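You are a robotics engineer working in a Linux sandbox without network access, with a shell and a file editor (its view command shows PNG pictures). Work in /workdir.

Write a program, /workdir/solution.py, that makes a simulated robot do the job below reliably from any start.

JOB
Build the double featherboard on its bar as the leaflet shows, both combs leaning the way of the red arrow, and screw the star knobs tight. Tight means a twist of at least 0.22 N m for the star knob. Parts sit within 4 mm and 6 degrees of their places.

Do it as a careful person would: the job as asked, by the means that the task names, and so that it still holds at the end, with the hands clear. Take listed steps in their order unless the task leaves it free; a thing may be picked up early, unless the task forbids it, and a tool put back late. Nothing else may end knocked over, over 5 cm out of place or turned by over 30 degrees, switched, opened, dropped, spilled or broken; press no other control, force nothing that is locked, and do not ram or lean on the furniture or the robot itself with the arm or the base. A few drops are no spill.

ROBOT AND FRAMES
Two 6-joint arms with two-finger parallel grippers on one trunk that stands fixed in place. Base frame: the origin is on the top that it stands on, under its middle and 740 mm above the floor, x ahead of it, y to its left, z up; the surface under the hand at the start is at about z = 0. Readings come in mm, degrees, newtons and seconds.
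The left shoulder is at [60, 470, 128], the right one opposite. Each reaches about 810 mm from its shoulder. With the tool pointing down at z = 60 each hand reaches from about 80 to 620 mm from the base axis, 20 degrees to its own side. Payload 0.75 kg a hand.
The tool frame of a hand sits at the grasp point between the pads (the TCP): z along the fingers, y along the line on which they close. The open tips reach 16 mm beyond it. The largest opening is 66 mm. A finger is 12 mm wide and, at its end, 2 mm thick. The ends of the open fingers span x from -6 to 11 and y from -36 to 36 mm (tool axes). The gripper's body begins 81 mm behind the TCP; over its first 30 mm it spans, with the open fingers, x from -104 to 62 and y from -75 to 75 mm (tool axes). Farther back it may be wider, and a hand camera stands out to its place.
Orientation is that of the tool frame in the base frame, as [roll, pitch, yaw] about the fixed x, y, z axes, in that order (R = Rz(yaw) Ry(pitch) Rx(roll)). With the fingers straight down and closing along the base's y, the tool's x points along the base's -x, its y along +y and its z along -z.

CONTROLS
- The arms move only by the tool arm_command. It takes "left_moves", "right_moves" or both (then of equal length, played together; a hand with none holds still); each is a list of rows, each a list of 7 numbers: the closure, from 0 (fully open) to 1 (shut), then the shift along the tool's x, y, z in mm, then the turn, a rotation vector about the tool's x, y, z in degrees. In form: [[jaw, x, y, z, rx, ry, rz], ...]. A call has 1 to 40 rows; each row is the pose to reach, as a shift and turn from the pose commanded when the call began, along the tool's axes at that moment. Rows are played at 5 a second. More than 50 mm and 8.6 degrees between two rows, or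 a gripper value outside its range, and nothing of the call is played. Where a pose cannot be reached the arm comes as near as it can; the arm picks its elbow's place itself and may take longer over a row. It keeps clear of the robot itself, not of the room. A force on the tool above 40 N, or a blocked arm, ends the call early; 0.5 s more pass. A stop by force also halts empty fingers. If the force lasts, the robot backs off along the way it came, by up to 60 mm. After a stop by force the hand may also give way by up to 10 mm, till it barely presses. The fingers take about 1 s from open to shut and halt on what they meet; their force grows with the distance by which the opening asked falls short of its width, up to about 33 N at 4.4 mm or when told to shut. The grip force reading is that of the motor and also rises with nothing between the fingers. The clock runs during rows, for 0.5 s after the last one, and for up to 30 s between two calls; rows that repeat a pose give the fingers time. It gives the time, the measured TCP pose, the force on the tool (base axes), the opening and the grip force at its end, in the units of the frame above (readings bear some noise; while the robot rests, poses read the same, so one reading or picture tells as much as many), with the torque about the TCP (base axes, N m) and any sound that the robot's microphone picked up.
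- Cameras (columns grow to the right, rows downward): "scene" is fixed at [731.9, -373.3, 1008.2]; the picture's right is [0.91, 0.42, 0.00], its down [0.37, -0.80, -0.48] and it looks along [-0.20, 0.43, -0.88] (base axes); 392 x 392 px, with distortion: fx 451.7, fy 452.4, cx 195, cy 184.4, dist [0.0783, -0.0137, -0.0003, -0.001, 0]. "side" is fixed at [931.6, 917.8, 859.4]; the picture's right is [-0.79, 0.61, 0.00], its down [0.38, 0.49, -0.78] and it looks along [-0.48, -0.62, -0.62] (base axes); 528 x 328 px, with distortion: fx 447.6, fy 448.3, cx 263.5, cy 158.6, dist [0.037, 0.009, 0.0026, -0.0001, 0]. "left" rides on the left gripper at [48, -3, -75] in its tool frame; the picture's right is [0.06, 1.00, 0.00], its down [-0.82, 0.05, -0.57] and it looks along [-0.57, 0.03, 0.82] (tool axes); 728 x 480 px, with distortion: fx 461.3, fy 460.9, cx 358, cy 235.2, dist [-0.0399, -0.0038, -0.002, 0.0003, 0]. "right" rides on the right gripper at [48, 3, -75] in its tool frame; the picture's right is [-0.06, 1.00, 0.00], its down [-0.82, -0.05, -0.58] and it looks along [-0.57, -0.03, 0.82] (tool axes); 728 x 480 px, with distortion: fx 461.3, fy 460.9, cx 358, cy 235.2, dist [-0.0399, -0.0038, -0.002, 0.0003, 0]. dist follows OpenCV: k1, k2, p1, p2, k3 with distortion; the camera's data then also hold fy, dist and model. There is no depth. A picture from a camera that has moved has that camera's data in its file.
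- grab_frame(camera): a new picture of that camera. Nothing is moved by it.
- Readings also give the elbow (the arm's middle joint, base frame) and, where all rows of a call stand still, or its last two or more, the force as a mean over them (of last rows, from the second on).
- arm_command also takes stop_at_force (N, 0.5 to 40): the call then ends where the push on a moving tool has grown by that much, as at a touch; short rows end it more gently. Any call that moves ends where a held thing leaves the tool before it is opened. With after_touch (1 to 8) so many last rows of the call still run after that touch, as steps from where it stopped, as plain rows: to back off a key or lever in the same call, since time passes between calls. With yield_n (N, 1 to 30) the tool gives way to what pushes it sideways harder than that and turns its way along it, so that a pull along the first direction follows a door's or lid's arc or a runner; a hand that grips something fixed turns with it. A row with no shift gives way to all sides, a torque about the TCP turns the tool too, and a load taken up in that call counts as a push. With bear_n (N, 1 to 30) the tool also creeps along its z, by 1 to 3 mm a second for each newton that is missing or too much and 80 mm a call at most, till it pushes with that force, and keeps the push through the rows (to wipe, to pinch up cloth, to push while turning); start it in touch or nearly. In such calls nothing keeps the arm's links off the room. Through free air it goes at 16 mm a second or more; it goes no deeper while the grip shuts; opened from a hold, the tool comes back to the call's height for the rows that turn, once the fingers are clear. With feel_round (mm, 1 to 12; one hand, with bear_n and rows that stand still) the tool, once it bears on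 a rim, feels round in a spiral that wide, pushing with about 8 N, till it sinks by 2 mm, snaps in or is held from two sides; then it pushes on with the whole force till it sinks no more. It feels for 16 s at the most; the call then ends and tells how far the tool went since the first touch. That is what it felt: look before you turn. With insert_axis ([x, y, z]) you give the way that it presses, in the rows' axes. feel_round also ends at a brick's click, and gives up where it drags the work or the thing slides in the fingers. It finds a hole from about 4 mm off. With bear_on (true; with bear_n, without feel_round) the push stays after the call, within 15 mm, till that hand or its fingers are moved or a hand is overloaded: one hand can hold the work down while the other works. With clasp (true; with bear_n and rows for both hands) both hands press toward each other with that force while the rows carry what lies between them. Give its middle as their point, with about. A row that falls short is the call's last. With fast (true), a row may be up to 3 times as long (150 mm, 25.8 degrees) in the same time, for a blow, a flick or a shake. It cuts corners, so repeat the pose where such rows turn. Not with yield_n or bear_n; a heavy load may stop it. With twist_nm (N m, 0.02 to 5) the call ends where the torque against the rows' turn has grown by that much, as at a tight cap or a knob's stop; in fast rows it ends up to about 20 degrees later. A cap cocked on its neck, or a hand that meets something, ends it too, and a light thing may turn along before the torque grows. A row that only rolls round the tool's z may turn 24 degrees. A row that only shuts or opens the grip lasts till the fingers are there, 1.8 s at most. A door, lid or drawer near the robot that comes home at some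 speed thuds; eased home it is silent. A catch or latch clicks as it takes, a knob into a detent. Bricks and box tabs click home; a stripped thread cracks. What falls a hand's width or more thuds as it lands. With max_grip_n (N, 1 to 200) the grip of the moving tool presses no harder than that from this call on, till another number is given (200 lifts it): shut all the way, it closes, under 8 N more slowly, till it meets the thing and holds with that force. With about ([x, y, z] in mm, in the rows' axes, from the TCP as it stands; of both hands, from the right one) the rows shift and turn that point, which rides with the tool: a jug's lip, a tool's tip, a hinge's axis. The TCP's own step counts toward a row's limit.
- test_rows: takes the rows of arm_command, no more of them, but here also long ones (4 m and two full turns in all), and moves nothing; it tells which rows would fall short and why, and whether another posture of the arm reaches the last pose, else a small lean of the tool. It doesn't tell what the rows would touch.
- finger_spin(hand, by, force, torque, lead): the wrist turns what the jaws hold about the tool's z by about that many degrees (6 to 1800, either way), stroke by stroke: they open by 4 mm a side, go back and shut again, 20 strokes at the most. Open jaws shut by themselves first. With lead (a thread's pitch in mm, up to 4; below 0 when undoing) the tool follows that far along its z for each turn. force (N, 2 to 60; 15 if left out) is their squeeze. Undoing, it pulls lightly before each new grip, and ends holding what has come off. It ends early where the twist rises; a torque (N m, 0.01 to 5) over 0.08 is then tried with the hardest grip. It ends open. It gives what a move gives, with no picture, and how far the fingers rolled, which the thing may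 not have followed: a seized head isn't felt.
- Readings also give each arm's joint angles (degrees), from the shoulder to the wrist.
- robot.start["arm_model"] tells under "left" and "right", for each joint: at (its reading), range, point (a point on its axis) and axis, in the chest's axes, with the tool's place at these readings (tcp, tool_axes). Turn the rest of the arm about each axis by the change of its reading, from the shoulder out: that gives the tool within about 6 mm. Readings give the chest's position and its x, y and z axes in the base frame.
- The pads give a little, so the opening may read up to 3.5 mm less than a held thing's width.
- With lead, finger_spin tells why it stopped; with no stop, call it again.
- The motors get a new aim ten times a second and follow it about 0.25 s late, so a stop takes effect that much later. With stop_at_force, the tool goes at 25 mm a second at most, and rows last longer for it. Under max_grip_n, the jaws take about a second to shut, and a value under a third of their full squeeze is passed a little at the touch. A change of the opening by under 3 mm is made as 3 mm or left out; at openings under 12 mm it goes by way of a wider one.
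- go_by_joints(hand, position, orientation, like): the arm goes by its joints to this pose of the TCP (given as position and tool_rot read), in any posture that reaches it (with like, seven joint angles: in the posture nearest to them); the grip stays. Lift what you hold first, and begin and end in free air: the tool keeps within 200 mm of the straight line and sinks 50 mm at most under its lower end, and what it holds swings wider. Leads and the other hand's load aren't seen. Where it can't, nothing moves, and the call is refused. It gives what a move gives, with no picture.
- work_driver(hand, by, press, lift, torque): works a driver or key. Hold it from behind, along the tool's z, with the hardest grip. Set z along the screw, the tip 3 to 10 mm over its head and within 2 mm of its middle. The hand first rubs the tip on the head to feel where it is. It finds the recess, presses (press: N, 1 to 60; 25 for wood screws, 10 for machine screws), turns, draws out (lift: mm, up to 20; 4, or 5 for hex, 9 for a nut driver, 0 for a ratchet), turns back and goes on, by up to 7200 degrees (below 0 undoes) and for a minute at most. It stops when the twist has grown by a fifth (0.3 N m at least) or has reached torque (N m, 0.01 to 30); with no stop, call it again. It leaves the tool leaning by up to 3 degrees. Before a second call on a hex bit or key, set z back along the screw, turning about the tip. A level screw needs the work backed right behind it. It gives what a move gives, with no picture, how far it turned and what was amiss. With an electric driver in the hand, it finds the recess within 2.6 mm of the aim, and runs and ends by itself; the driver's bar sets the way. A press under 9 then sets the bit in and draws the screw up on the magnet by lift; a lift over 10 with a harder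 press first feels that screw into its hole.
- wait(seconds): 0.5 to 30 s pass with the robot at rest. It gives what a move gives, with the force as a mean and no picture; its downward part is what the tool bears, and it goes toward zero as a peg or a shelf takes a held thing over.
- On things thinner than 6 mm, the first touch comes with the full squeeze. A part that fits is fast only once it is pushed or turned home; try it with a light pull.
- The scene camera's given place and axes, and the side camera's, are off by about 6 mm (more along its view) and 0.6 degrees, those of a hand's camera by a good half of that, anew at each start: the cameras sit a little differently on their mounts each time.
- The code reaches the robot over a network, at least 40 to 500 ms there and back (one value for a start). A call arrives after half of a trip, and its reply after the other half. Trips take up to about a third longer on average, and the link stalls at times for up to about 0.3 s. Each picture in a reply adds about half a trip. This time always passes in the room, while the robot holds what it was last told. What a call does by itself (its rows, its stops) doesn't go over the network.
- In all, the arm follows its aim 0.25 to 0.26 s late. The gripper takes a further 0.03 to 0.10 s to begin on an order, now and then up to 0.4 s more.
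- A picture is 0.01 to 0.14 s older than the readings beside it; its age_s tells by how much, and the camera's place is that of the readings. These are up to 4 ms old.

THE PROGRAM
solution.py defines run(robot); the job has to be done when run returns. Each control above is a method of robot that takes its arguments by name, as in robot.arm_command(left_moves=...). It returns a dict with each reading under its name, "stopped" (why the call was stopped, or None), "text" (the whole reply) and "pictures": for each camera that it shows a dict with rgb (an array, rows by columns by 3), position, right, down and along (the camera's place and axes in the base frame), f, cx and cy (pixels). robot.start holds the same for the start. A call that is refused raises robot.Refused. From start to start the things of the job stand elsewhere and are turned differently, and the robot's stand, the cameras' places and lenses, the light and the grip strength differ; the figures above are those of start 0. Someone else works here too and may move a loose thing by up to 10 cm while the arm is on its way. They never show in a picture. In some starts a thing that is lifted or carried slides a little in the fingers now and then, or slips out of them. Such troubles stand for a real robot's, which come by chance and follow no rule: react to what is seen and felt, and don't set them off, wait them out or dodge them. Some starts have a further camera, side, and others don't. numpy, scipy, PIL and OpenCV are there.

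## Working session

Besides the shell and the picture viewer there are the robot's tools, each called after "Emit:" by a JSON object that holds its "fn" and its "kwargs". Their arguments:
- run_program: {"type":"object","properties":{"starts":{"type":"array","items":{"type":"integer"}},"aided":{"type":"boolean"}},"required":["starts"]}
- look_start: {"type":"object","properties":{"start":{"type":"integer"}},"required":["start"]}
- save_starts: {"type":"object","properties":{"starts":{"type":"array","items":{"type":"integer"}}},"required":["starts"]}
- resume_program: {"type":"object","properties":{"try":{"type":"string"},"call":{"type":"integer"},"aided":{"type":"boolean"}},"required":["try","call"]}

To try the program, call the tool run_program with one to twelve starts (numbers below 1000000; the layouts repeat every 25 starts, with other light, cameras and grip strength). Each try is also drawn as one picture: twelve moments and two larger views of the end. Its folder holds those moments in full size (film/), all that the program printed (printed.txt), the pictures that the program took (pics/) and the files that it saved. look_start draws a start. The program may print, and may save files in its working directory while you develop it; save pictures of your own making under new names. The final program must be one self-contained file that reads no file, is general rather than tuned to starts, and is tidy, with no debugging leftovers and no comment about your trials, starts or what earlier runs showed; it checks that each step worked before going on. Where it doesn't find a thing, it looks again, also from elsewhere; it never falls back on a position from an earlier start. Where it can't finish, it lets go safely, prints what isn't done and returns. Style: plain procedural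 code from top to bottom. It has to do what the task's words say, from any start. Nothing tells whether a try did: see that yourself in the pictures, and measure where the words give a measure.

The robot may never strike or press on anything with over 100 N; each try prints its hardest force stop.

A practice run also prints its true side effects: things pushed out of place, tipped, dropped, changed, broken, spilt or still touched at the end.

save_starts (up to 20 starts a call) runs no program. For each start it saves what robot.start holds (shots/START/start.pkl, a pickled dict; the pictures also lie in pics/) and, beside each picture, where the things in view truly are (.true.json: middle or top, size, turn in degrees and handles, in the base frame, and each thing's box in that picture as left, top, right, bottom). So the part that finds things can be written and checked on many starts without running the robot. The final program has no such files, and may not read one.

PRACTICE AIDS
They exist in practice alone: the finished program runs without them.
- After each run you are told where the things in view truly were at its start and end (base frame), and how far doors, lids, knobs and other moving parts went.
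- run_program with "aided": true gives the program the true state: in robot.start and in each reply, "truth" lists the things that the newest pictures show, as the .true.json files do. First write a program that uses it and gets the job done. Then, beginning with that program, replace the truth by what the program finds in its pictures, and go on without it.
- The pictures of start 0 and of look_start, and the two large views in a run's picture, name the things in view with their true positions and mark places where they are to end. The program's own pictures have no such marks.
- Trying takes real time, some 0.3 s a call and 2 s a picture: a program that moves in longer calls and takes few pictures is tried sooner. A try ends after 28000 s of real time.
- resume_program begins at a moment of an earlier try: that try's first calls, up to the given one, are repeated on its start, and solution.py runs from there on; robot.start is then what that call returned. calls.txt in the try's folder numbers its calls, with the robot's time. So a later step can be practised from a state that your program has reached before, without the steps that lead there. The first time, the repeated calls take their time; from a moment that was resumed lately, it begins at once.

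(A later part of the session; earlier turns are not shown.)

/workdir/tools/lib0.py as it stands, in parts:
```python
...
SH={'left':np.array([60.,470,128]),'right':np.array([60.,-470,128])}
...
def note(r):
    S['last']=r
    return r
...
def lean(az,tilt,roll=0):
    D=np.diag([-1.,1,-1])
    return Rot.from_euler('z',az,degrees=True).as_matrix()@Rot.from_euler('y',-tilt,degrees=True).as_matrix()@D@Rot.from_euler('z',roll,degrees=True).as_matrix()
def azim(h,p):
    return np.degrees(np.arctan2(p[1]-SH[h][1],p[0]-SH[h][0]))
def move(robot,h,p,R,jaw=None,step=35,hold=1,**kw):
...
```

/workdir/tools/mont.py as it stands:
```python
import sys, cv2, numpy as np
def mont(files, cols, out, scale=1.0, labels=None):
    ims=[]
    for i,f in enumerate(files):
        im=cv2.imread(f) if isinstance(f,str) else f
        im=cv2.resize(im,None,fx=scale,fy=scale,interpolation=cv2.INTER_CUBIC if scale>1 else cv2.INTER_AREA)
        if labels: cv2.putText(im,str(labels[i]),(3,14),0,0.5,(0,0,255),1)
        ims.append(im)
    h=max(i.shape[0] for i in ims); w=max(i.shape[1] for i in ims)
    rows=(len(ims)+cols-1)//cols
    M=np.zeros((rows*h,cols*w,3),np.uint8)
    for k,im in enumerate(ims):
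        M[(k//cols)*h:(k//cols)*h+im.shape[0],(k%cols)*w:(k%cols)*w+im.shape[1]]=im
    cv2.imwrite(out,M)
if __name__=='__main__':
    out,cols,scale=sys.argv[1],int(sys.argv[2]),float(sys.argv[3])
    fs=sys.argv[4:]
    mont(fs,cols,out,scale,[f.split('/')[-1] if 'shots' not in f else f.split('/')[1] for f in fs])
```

Emit:
{"fn": "run_program", "kwargs": {"starts": [0], "aided": true}}

```text
start 0: the program ran to its end; ended at 28 s after 20 calls; force stops 0; side effects: none; picture: runs/004_start0/film.png
truly, at the start (base frame, mm): ash featherboard middle [372.0, -232.0, 18.0], turned 2.0 degrees; ash featherboard middle [445.0, 324.0, 18.0], turned -75.0 degrees; walnut spacer middle [500.0, -175.0, 18.0], turned 175.0 degrees; thick brass washer middle [530.0, -215.0, 21.0], turned 90.0 degrees; walnut spacer middle [525.0, 230.0, 18.0], turned 90.0 degrees; thick brass washer middle [530.0, 305.0, 21.0], turned 90.0 degrees; star knob middle [583.0, 146.0, 20.0], turned 35.0 degrees; star knob middle [640.0, 219.0, 20.0], turned 154.0 degrees; mitre slot bar middle [455.0, 45.0, 49.0], turned 90.0 degrees; featherboard leaflet middle [185.0, 130.0, 133.0], turned 88.0 degrees; featherboard kit board middle [500.0, 45.0, 12.0], turned 90.0 degrees
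truly, at the end (base frame, mm): ash featherboard middle [372.0, -232.0, 18.0], turned 2.0 degrees; ash featherboard middle [445.0, 324.0, 18.0], turned -75.0 degrees; walnut spacer middle [500.0, -175.0, 18.0], turned 175.0 degrees; thick brass washer middle [530.0, -215.0, 21.0], turned 90.0 degrees; walnut spacer middle [525.0, 230.0, 18.0], turned 90.0 degrees; thick brass washer middle [530.0, 305.0, 21.0], turned 90.0 degrees; star knob middle [583.0, 146.0, 20.0], turned 35.0 degrees; star knob middle [640.0, 219.0, 20.0], turned 154.0 degrees; featherboard leaflet middle [185.0, 130.0, 133.0], turned 88.0 degrees; mitre slot bar middle [455.0, 45.0, 49.0], turned 90.0 degrees; featherboard kit board middle [500.0, 45.0, 12.0], turned 90.0 degrees
, 'foot_top_z': [19.0, 22.0]}, {'name': 'star knob', 'centre': [583.0, 146.0, 20.0], 'size': [37.0, 38.0, 22.0], 'yaw': 35.0, 'tilt': 0, 'foot_top_z': [9.0, 31.0]}, {'name': 'star knob', 'centre': [640.0, 219.0, 20.0], 'size': [37.0, 38.0, 22.0], 'yaw': 154.0, 'tilt': 0, 'foot_top_z': [9.0, 31.0]}, {'name': 'mitre slot bar', 'centre': [455.0, 45.0, 49.0], 'size': [200.0, 19.0, 80.0], 'yaw': 90.0, 'tilt': 0, 'foot_top_z': [9.0, 89.0]}, {'name': 'featherboard kit board', 'centre': [500.0, 45.0, 12.0], 'size': [860.0, 340.0, 24.0], 'yaw': 90.0, 'tilt': 0, 'foot_top_z': [0.0, 24.0]}, {'name': 'featherboard leaflet', 'centre': [185.0, 130.0, 133.0], 'size': [420.0, 193.0, 265.0], 'yaw': 88.0, 'tilt': 0, 'foot_top_z': [0.0, 265.0]}]
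right -> [420  20 130] got [429.7 -20.5 137.4] rot err [ 1.7 -3.6 40.1] F [-1.4, -1.6, 0.0] T [0.04, -0.04, 0.01] w 66.1 stop None [] [50.7, 57.3, 0.0, 13.8, -0.3, 105.0, 10.4]
right -> [ 350 -232  130] got [ 349.6 -226.5  126.5] rot err [0.  0.  0.3] F [1.8, 1.7, 0.1] T [-0.03, 0.04, 0.05] w 66.1 stop None [] [40.1, 6.5, 0.0, 101.5, 0.0, 72.0, 39.7]
right -> [ 490 -200   80] got [ 486.1 -204.2   82. ] rot err [ 0.1  0.3 -0.4] F [-2.4, -1.6, -0.3] T [-0.02, -0.02, -0.05] w 66.1 stop None [] [31.8, 32.3, 0.0, 70.8, 0.3, 77.1, 32.1]
right -> [ 400 -200  200] got [ 405.8 -199.8  194.7] rot err [-0.2  0.1 -0.1] F [2.1, 2.2, -0.1] T [0.02, 0.0, 0.04] w 66.1 stop None [] [38.0, 16.0, 0.0, 75.1, 0.0, 89.2, 38.1]
left -> [400 400 230] got [395.9 401.4 225.2] rot err [ 0.5  0.3 -0.1] F [-1.4, -0.5, -0.9] T [-0.05, -0.05, -0.01] w 66.1 stop None [] [11.8, -2.9, 0.0, 93.9, -0.4, 89.4, 11.6]
left -> [550 160  90] got [556.7 160.7  88.3] rot err [1.2 0.2 0.6] F [-3.7, 2.0, -0.7] T [0.04, 0.03, 0.04] w 66.1 stop None [] [32.3, 51.3, 0.0, 35.3, -1.1, 89.4, 2.8]
left -> [450 130 130] got [452.7 130.  120.9] rot err [ 0.3  0.  -0.2] F [3.8, -4.1, -0.3] T [-0.02, -0.06, 0.01] w 66.1 stop None [] [41.0, 35.0, 0.0, 58.7, -0.2, 86.6, 0.7]
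left -> [450 150 220] got [445.1 151.  219.2] rot err [0.5 0.4 0. ] F [0.0, -0.1, -1.6] T [-0.01, -0.06, 0.04] w 66.1 stop None [] [39.7, 32.3, 0.0, 44.4, -0.2, 104.0, -60.4]
left -> [400 200 220] got [401.7 198.9 224.9] rot err [-0.7 -0.7 -0.1] F [1.9, -1.7, 0.5] T [0.04, -0.02, 0.03] w 66.1 stop None [] [38.4, 14.6, 0.0, 71.4, 0.1, 93.1, -141.8]
left -> [350 220 170] got [351.8 219.4 170.3] rot err [ 0.1 -0.2 -0. ] F [2.7, -2.1, 0.3] T [0.02, -0.05, 0.04] w 66.1 stop None [] [36.2, 13.5, 0.0, 84.7, 8.6, 93.9, -144.2]
```

```bash
cd /workdir/runs/004_start0; ls . pics film; cat calls.txt | cut -c1-200; cut -c1-700 printed.txt | head -40
```

```text
.:
calls.txt
film
film.png
pics
printed.txt
solution.py

film:
00_0s.png
01_0s.png
02_7s.png
03_7s.png
04_14s.png
05_14s.png
06_20s.png
07_20s.png
08_26s.png
09_26s.png
10_28s.png
11_28s.png

pics:
000_left.json
000_left.png
000_right.json
000_right.png
000_scene.json
000_scene.png
000_side.json
000_side.png
003_right.json
003_right.png
005_right.json
005_right.png
008_right.json
008_right.png
010_right.json
010_right.png
015_left.json
015_left.png
017_left.json
017_left.png
022_left.json
022_left.png
024_left.json
024_left.png
1 1.4 s arm_command
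2 3.3 s arm_command
3 3.5 s grab_frame
4 4.6 s arm_command
5 4.8 s grab_frame
6 7.4 s arm_command
7 7.5 s grab_frame
8 9.5 s arm_command
9 9.6 s grab_frame
10 11.6 s arm_command
11 14.5 s arm_command
12 17.4 s arm_command
13 17.5 s grab_frame
14 19.3 s arm_command
15 19.5 s grab_frame
16 22.2 s arm_command
17 25.5 s arm_command
18 25.7 s grab_frame
19 27.3 s arm_command
20 27.4 s grab_frame
right -> [ 400 -150  230] got [ 397.1 -151.9  231.9] rot err [ 0.1  0.  -0.1] F [-2.6, -1.2, -2.3] T [0.0, -0.02, -0.02] w 66.1 stop None [] [43.3, 21.9, 0.0, 59.0, 0.1, 99.1, 23.3]
time_s: 1.4
left_position: [323.7, 719.4, 219.3]
left_tool_rot: [-179.1, -1.3, -179.7]
left_wrist_force: [-0.9, -0.4, -0.9]
left_wrist_torque: [0.03, -0.04, -0.02]
left_grip_width: 66.1
left_grasp_force: 0.1
left_joint angles: [-43.3, 1.7, 0.0, 89.6, -0.2, 90.3, -43.0]
left_elbow: [110.0, 517.1, 426.0]
right_position: [397.1, -151.9, 231.9]
right_tool_rot: [179.9, 0.0, -160.1]
right_wrist_force: [-2.6, -1.2, -2.3]
right_wrist_torque: [0.0, -0.02, -0.02]
right_grip_width: 66.1
right_grasp_force: 0.0
right_joint angles: [43.3, 21.9, 0.0, 59.0, 0.1, 99.1, 23.3]
right_elbow: [182.0, -355.0, 384.1]
right joints allow a turn about the tool's z of: [150.0, -190.0]
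chest position: [-0.1, -0.0, 127.9]
chest axes: [[1.0, 0.0, 0.0], [0.0, 1.0, 0.0], [0.0, 0.0, 1.0]]
['stopped', 'text', 'time_s', 'left_position', 'left_tool_rot', 'left_wrist_force', 'left_wrist_torque', 'left_grip_width', 'left_grasp_force', 'left_joint angles', 'left_elbow', 'right_position', 'right_tool_rot', 'right_wrist_force', 'right_wrist_torque', 'right_grip_width', 'right_grasp_force', 'right_joint angles', 'right_elbow', "right joints allow a turn about the tool's z of", 'chest position', 'chest axes', 'truth', 'pictures']
right -> [430 -30 140] got [430.8 -28.8 139.6] rot err [-0.3  0.1 -0.4] F [-3.6, -3.9, -2.2] T [-0.01, 0.01, 0.01] w 66.1 stop None [] [50.0, 49.2, 0.0, 29.4, -0.1, 96.8, 0.3]
taken
['stopped', 'text', 'taken', 'truth', 'pictures']
[{'name': 'ash featherboard', 'centre': [372.0, -232.0, 18.0], 'size': [141.0, 58.0, 18.0], 'yaw': 2.0, 'tilt': 0, 'foot_top_z': [9.0, 27.0]}, {'name': 'ash featherboard', 'centre': [445.0, 324.0, 18.0], 'size': [141.0, 58.0, 18.0], 'yaw': -75.0, 'tilt': 0, 'foot_top_z': [9.0, 27.0]}, {'name': 'walnut spacer', 'centre': [500.0, -175.0, 18.0], 'size': [28.0, 28.0, 18.0], 'yaw': 175.0, 'tilt': 0, 'foot_top_z': [9.0, 27.0]}, {'name': 'thick brass washer', 'centre': [530.0, -215.0, 21.0], 'size': [24.0, 24.0, 3.0], 'yaw': 90.0, 'tilt': 0, 'foot_top_z': [19.0, 22.0]}, {'name': 'walnut spacer', 'centre': [525.0, 230.0, 18.0], 'size': [28.0, 28.0, 18.0], 'yaw': 90.0, 'tilt': 0, 'foot_top_z': [9.0, 
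right -> [420  20 130] got [429.7 -20.5 137.4] rot err [ 1.7 -3.6 40.1] F [-1.4, -1.6, 0.0] T [0.04, -0.04, 0.01] w 66.1 stop None [] [50.7, 57.3, 0.0, 13.8, -0.3, 105.0, 10.4]
right -> [ 350 -232  130] got [ 349.6 -226.5  126.5] rot err [0.  0.  0.3] F [1.8, 1.7, 0.1] T [-0.03, 0.04, 0.05] w 66.1 stop None [] [40.1, 6.5, 0.0, 101.5, 0.0, 72.0, 39.7]
right -> [ 490 -200   80] got [ 486.1 -204.2   82. ] rot err [ 0.1  0.3 -0.4] F [-2.4, -1.6, -0.3] T [-0.02, -0.02, -0.05] w 66.1 stop None [] [31.8, 32.3, 0.0, 70.8, 0.3, 77.1, 32.1]
right -> [ 400 -200  200] got [ 405.8 -199.8  194.7] rot err [-0.2  0.1 -0.1] F [2.1, 2.2, -0.1] T [0.02, 0.0, 0.04] w 66.1 stop None [] [38.0, 16.0, 0.0, 75.1, 0.0, 89.2, 38.1]
left -> [400 400 230] got [395.9 401.4 225.2] rot err [ 0.5  0.3 -0.1] F [-1.4, -0.5, -0.9] T [-0.05, -0.05, -0.01] w 66.1 stop None [] [11.8, -2.9, 0.0, 93.9, -0.4, 89.4, 11.6]
left -> [550 160  90] got [556.7 160.7  88.3] rot err [1.2 0.2 0.6] F [-3.7, 2.0, -0.7] T [0.04, 0.03, 0.04] w 66.1 stop None [] [32.3, 51.3, 0.0, 35.3, -1.1, 89.4, 2.8]
left -> [450 130 130] got [452.7 130.  120.9] rot err [ 0.3  0.  -0.2] F [3.8, -4.1, -0.3] T [-0.02, -0.06, 0.01] w 66.1 stop None [] [41.0, 35.0, 0.0, 58.7, -0.2, 86.6, 0.7]
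left -> [450 150 220] got [445.1 151.  219.2] rot err [0.5 0.4 0. ] F [0.0, -0.1, -1.6] T [-0.01, -0.06, 0.04] w 66.1 stop None [] [39.7, 32.3, 0.0, 44.4, -0.2, 104.0, -60.4]
left -> [400 200 220] got [401.7 198.9 224.9] rot err [-0.7 -0.7 -0.1] F [1.9, -1.7, 0.5] T [0.04, -0.02, 0.03] w 66.1 stop None [] [38.4, 14.6, 0.0, 71.4, 0.1, 93.1, -141.8]
left -> [350 220 170] got [351.8 219.4 170.3] rot err [ 0.1 -0.2 -0. ] F [2.7, -2.1, 0.3] T [0.02, -0.05, 0.04] w 66.1 stop None [] [36.2, 13.5, 0.0, 84.7, 8.6, 93.9, -144.2]
```

View /workdir/runs/004_start0/film.png

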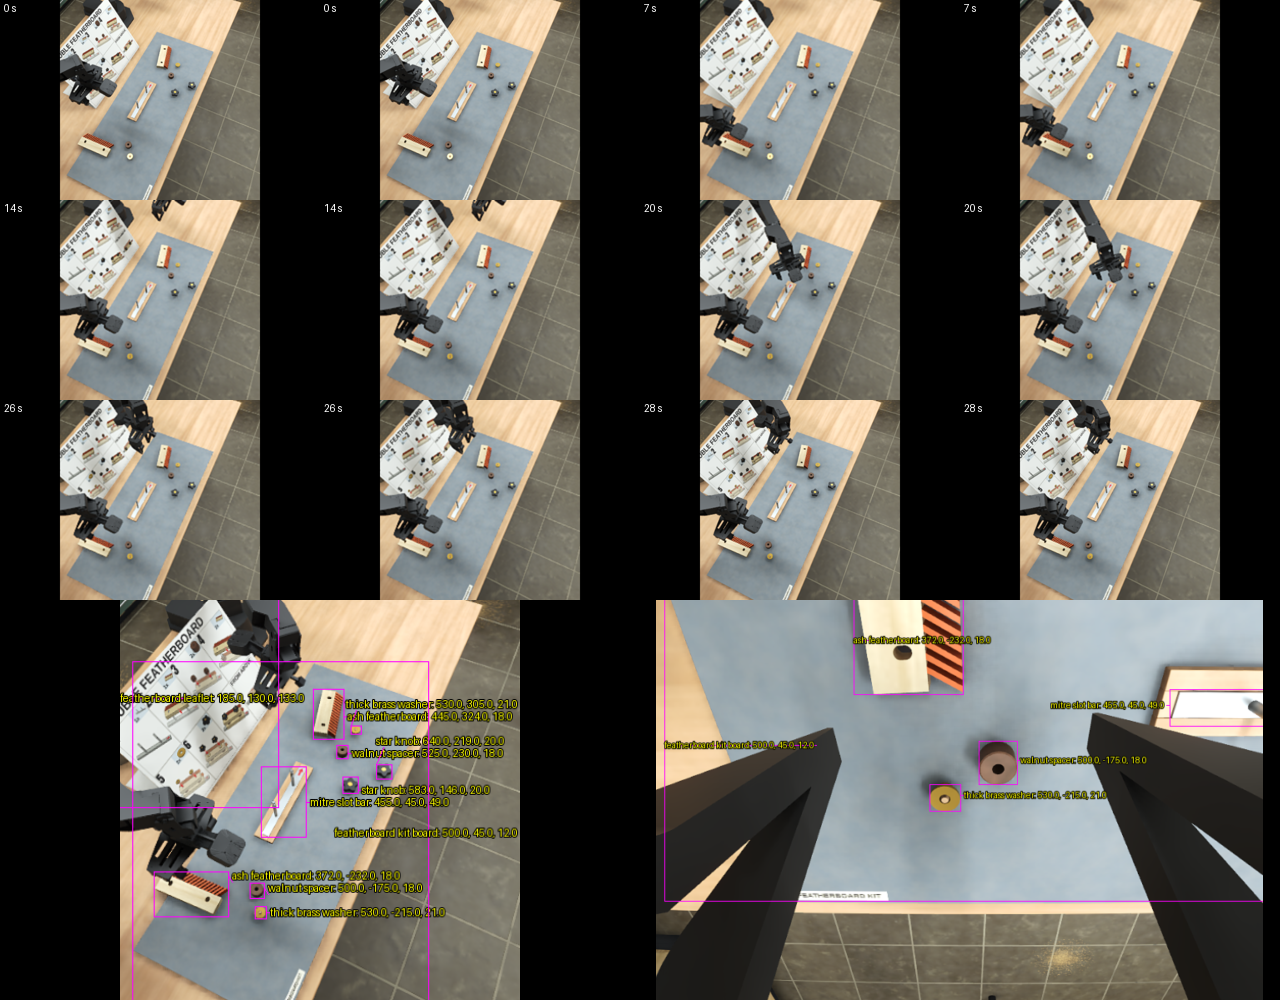

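```bash
cd /workdir; P=runs/004_start0/pics; python3 tools/mont.py view/a.png 2 1 $P/003_right.png $P/008_right.png $P/010_right.png $P/015_left.png $P/017_left.png $P/022_left.png; python3 tools/mont.py view/b.png 1 2 $P/024_left.png
```

```text
(no output)
```

View /workdir/view/a.png

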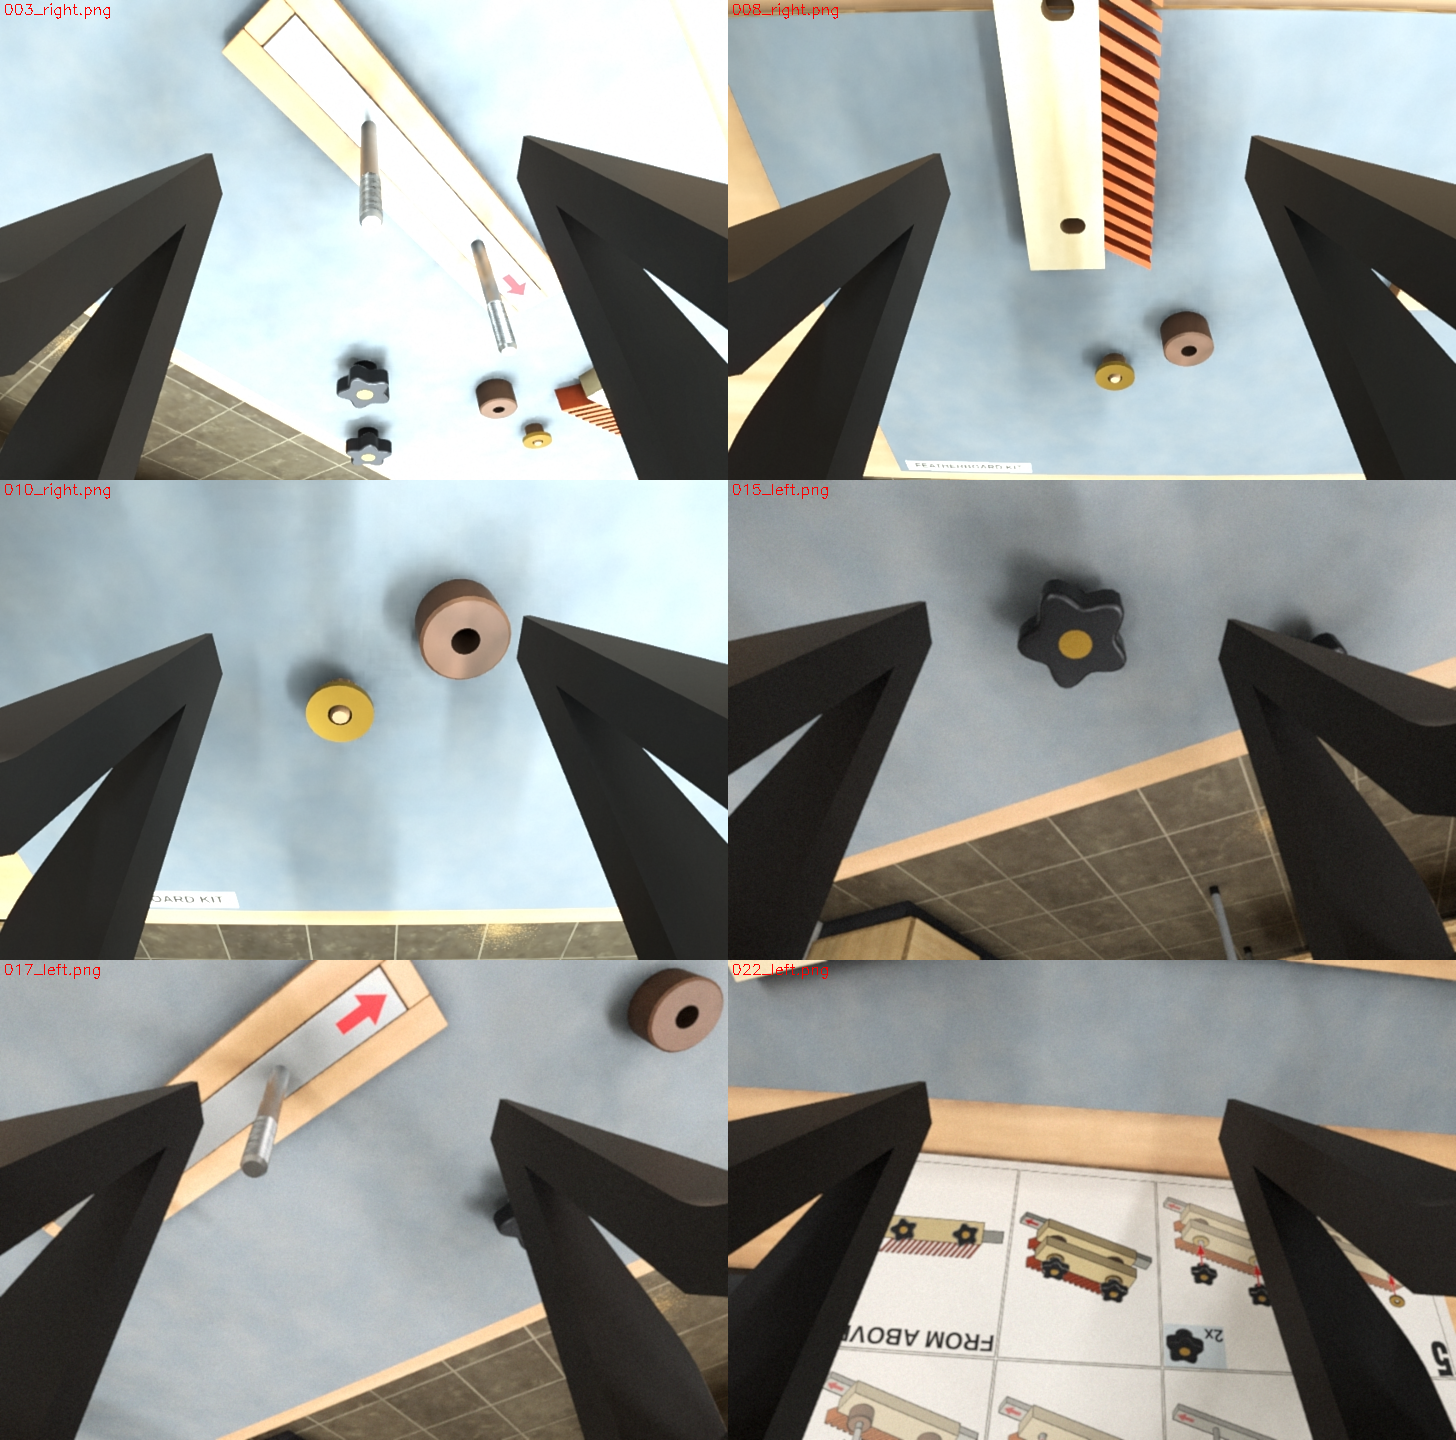

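```bash
cd /workdir; python3 - <<'E'
import cv2,numpy as np
P='runs/004_start0/pics/'
a=cv2.imread(P+'024_left.png')[::-1,::-1]
b=cv2.imread(P+'022_left.png')[::-1,::-1]
a=cv2.resize(a[:,100:640],None,fx=1.8,fy=1.8,interpolation=cv2.INTER_CUBIC)
b=cv2.resize(b[90:290,260:610],None,fx=972/350,fy=972/350,interpolation=cv2.INTER_CUBIC)
cv2.imwrite('view/a.png',np.vstack([a,b]))
E
```

```text
(no output)
```

View /workdir/view/a.png

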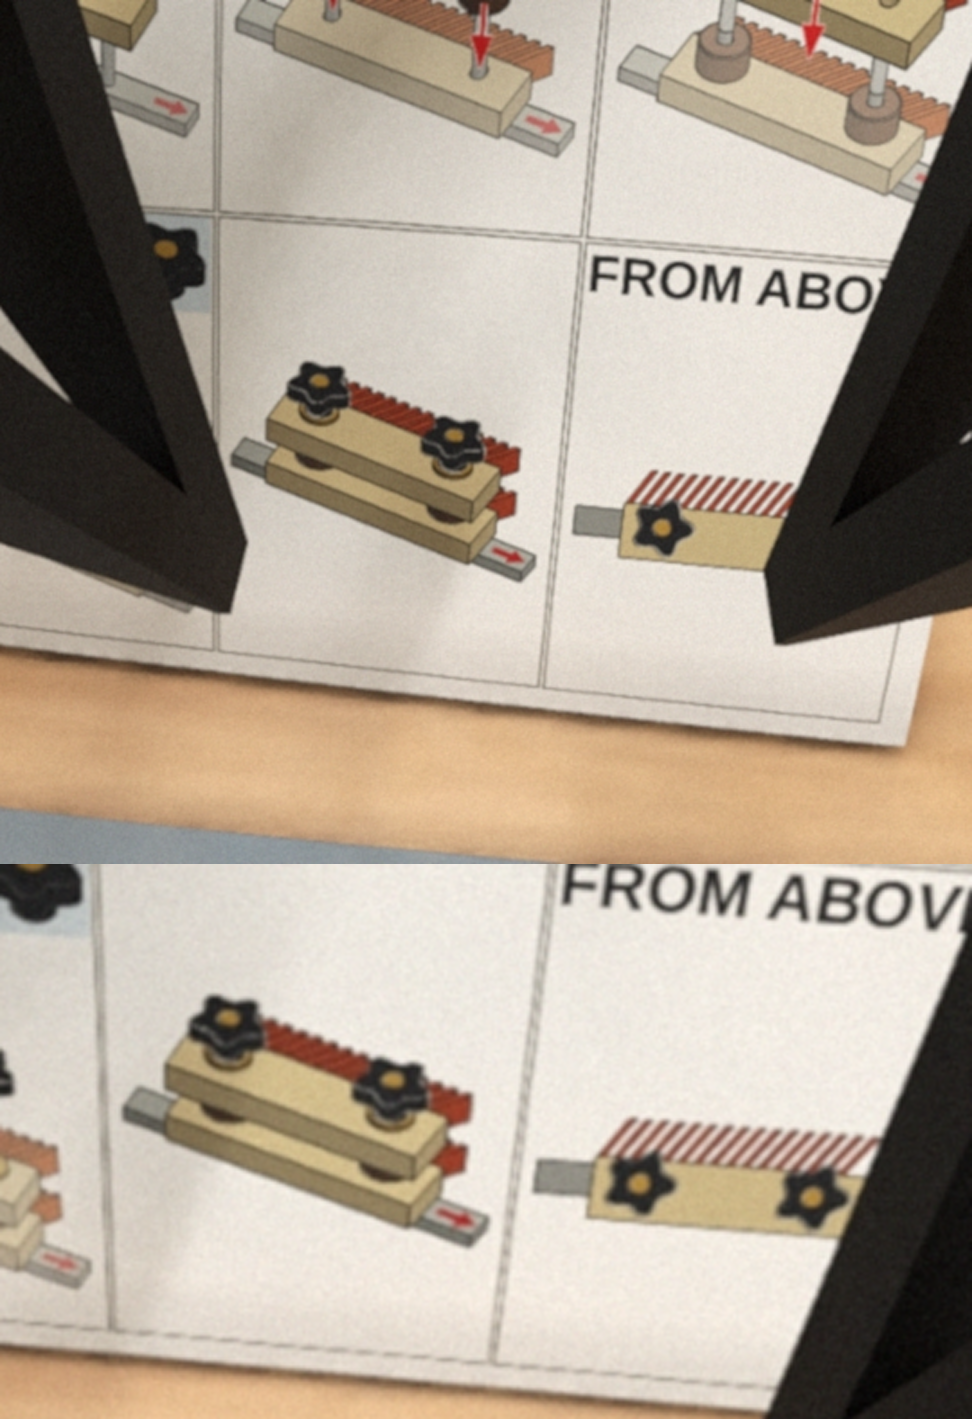

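```bash
cd /workdir; cat > tools/cam.py <<'E'
import numpy as np, cv2, json, pickle
def load(path):
    c=json.load(open(path.replace('.png','.json')))
    c={k:(np.array(v,float) if isinstance(v,list) else v) for k,v in c.items()}
    c['rgb']=cv2.imread(path)[:,:,::-1].copy()
    return c
def proj(c,P):
    P=np.asarray(P,float)
    d=P-c['position']
    z=d@c['along']; x=d@c['right']/z; y=d@c['down']/z
    k1,k2,p1,p2,k3=c['dist']; r2=x*x+y*y
    g=1+k1*r2+k2*r2*r2+k3*r2**3
    return np.stack([c['cx']+c['f']*(x*g+2*p1*x*y+p2*(r2+2*x*x)),c['cy']+c['fy']*(y*g+p1*(r2+2*y*y)+2*p2*x*y)],-1)
def rect(c,ctr,yaw,w,h,z,s):
    u,v=np.meshgrid((np.arange(int(w*s))/s-w/2),-(np.arange(int(h*s))/s-h/2))
    a=np.radians(yaw)
    P=np.stack([ctr[0]+u*np.cos(a)-v*np.sin(a),ctr[1]+u*np.sin(a)+v*np.cos(a),np.full_like(u,z)],-1)
    q=proj(c,P).astype(np.float32)
    return cv2.remap(c['rgb'],q[...,0],q[...,1],cv2.INTER_CUBIC)
def truth(i):
    th={}
    for c in ['scene','side','left','right']:
        for t in json.load(open(f'/workdir/shots/{i}/pics/000_{c}.true.json'))['things']:
            th[(t['name'],tuple(t['centre']))]=t
    return [t for k,t in sorted(th.items())]
E
python3 - <<'E'
import sys; sys.path.insert(0,'tools')
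from cam import *; from mont import mont
ims=[];lab=[]
for i in range(25):
    T=truth(i)
    for t in T:
        if t['name']=='ash featherboard' or 'bar' in t['name']:
            cs=[load(f'shots/{i}/pics/000_{c}.png') for c in ['scene','side']]
            c=min(cs,key=lambda c:np.linalg.norm(c['position']-t['centre'])/c['f'])
            isbar='bar' in t['name']
            ims.append(rect(c,t['centre'],t['yaw'],260 if isbar else 173,130 if isbar else 87,19 if isbar else 27,1 if isbar else 1.5)[:,:,::-1].copy()); lab.append(i)
mont(ims,6,'view/a.png',1,lab)
E
```

```text
(no output)
```

View /workdir/view/a.png

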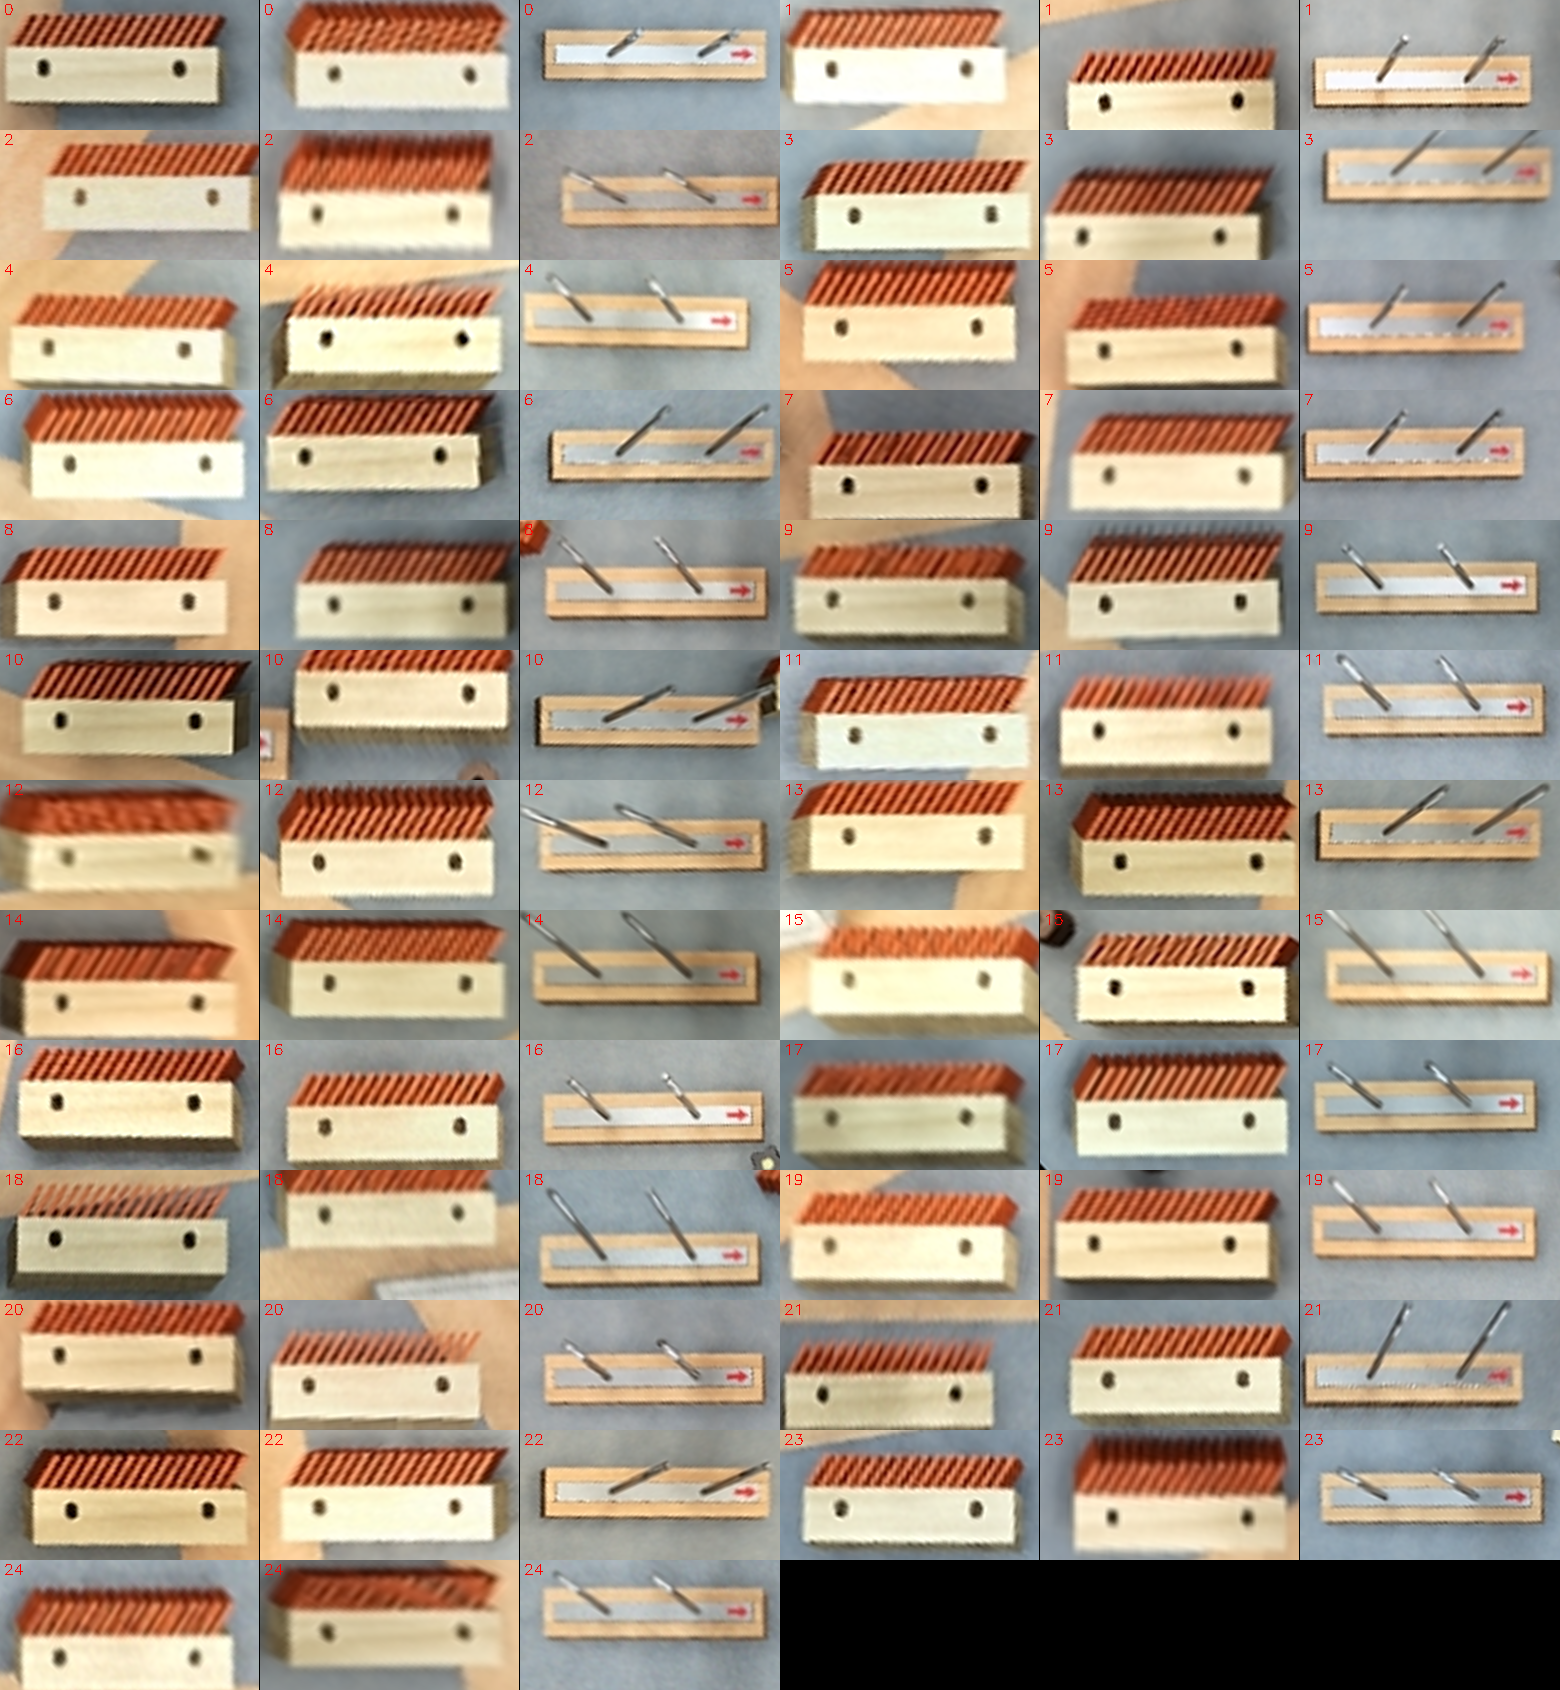

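```bash
cd /workdir
cat tools/lib0.py > solution.py; cat >> solution.py <<'E'
def reach(h,p,R):
    return np.linalg.norm(np.array(p)-200*R[:,2]-SH[h])
def run(robot):
    note(robot.start)
    T=robot.start['truth']
    bar=[t for t in T if 'bar' in t['name']][0]['centre']
    rng=np.random.default_rng(1)
    log=[]
    for h,s in (('left',1),('right',-1)):
        move(robot,h,[380,s*330,260],lean(azim(h,[380,s*330]),0))
    for h,s in (('left',1),('right',-1)):
        n=0
        while n<22:
            tgt=np.array([bar[0]+rng.uniform(-20,70),bar[1]+s*rng.choice([rng.uniform(0,60),rng.uniform(180,280)]),20])
            az=azim(h,tgt)+rng.uniform(-40,40); tilt=rng.uniform(-15,35); roll=rng.uniform(-60,60) if n%2 else 0
            R=lean(az,tilt,roll)
            al=R@np.array([-.57,0,.82])
            c=tgt-al*rng.uniform(200,330)
            p=c-R@np.array([48,0,-75])
            if p[2]<135 or p[0]<bar[0]-130 or reach(h,p,R)>595: continue
            n+=1
            r=move(robot,h,p,R)
            g=robot.grab_frame(camera=h)
            log.append((h,{k:v for k,v in r.items() if k not in('pictures',)},g['pictures'][h]))
        move(robot,h,[380,s*330,260],lean(azim(h,[380,s*330]),0))
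    pickle.dump((log,T,robot.start['arm_model']),open('log.pkl','wb'))
E
```

```text
(no output)
```

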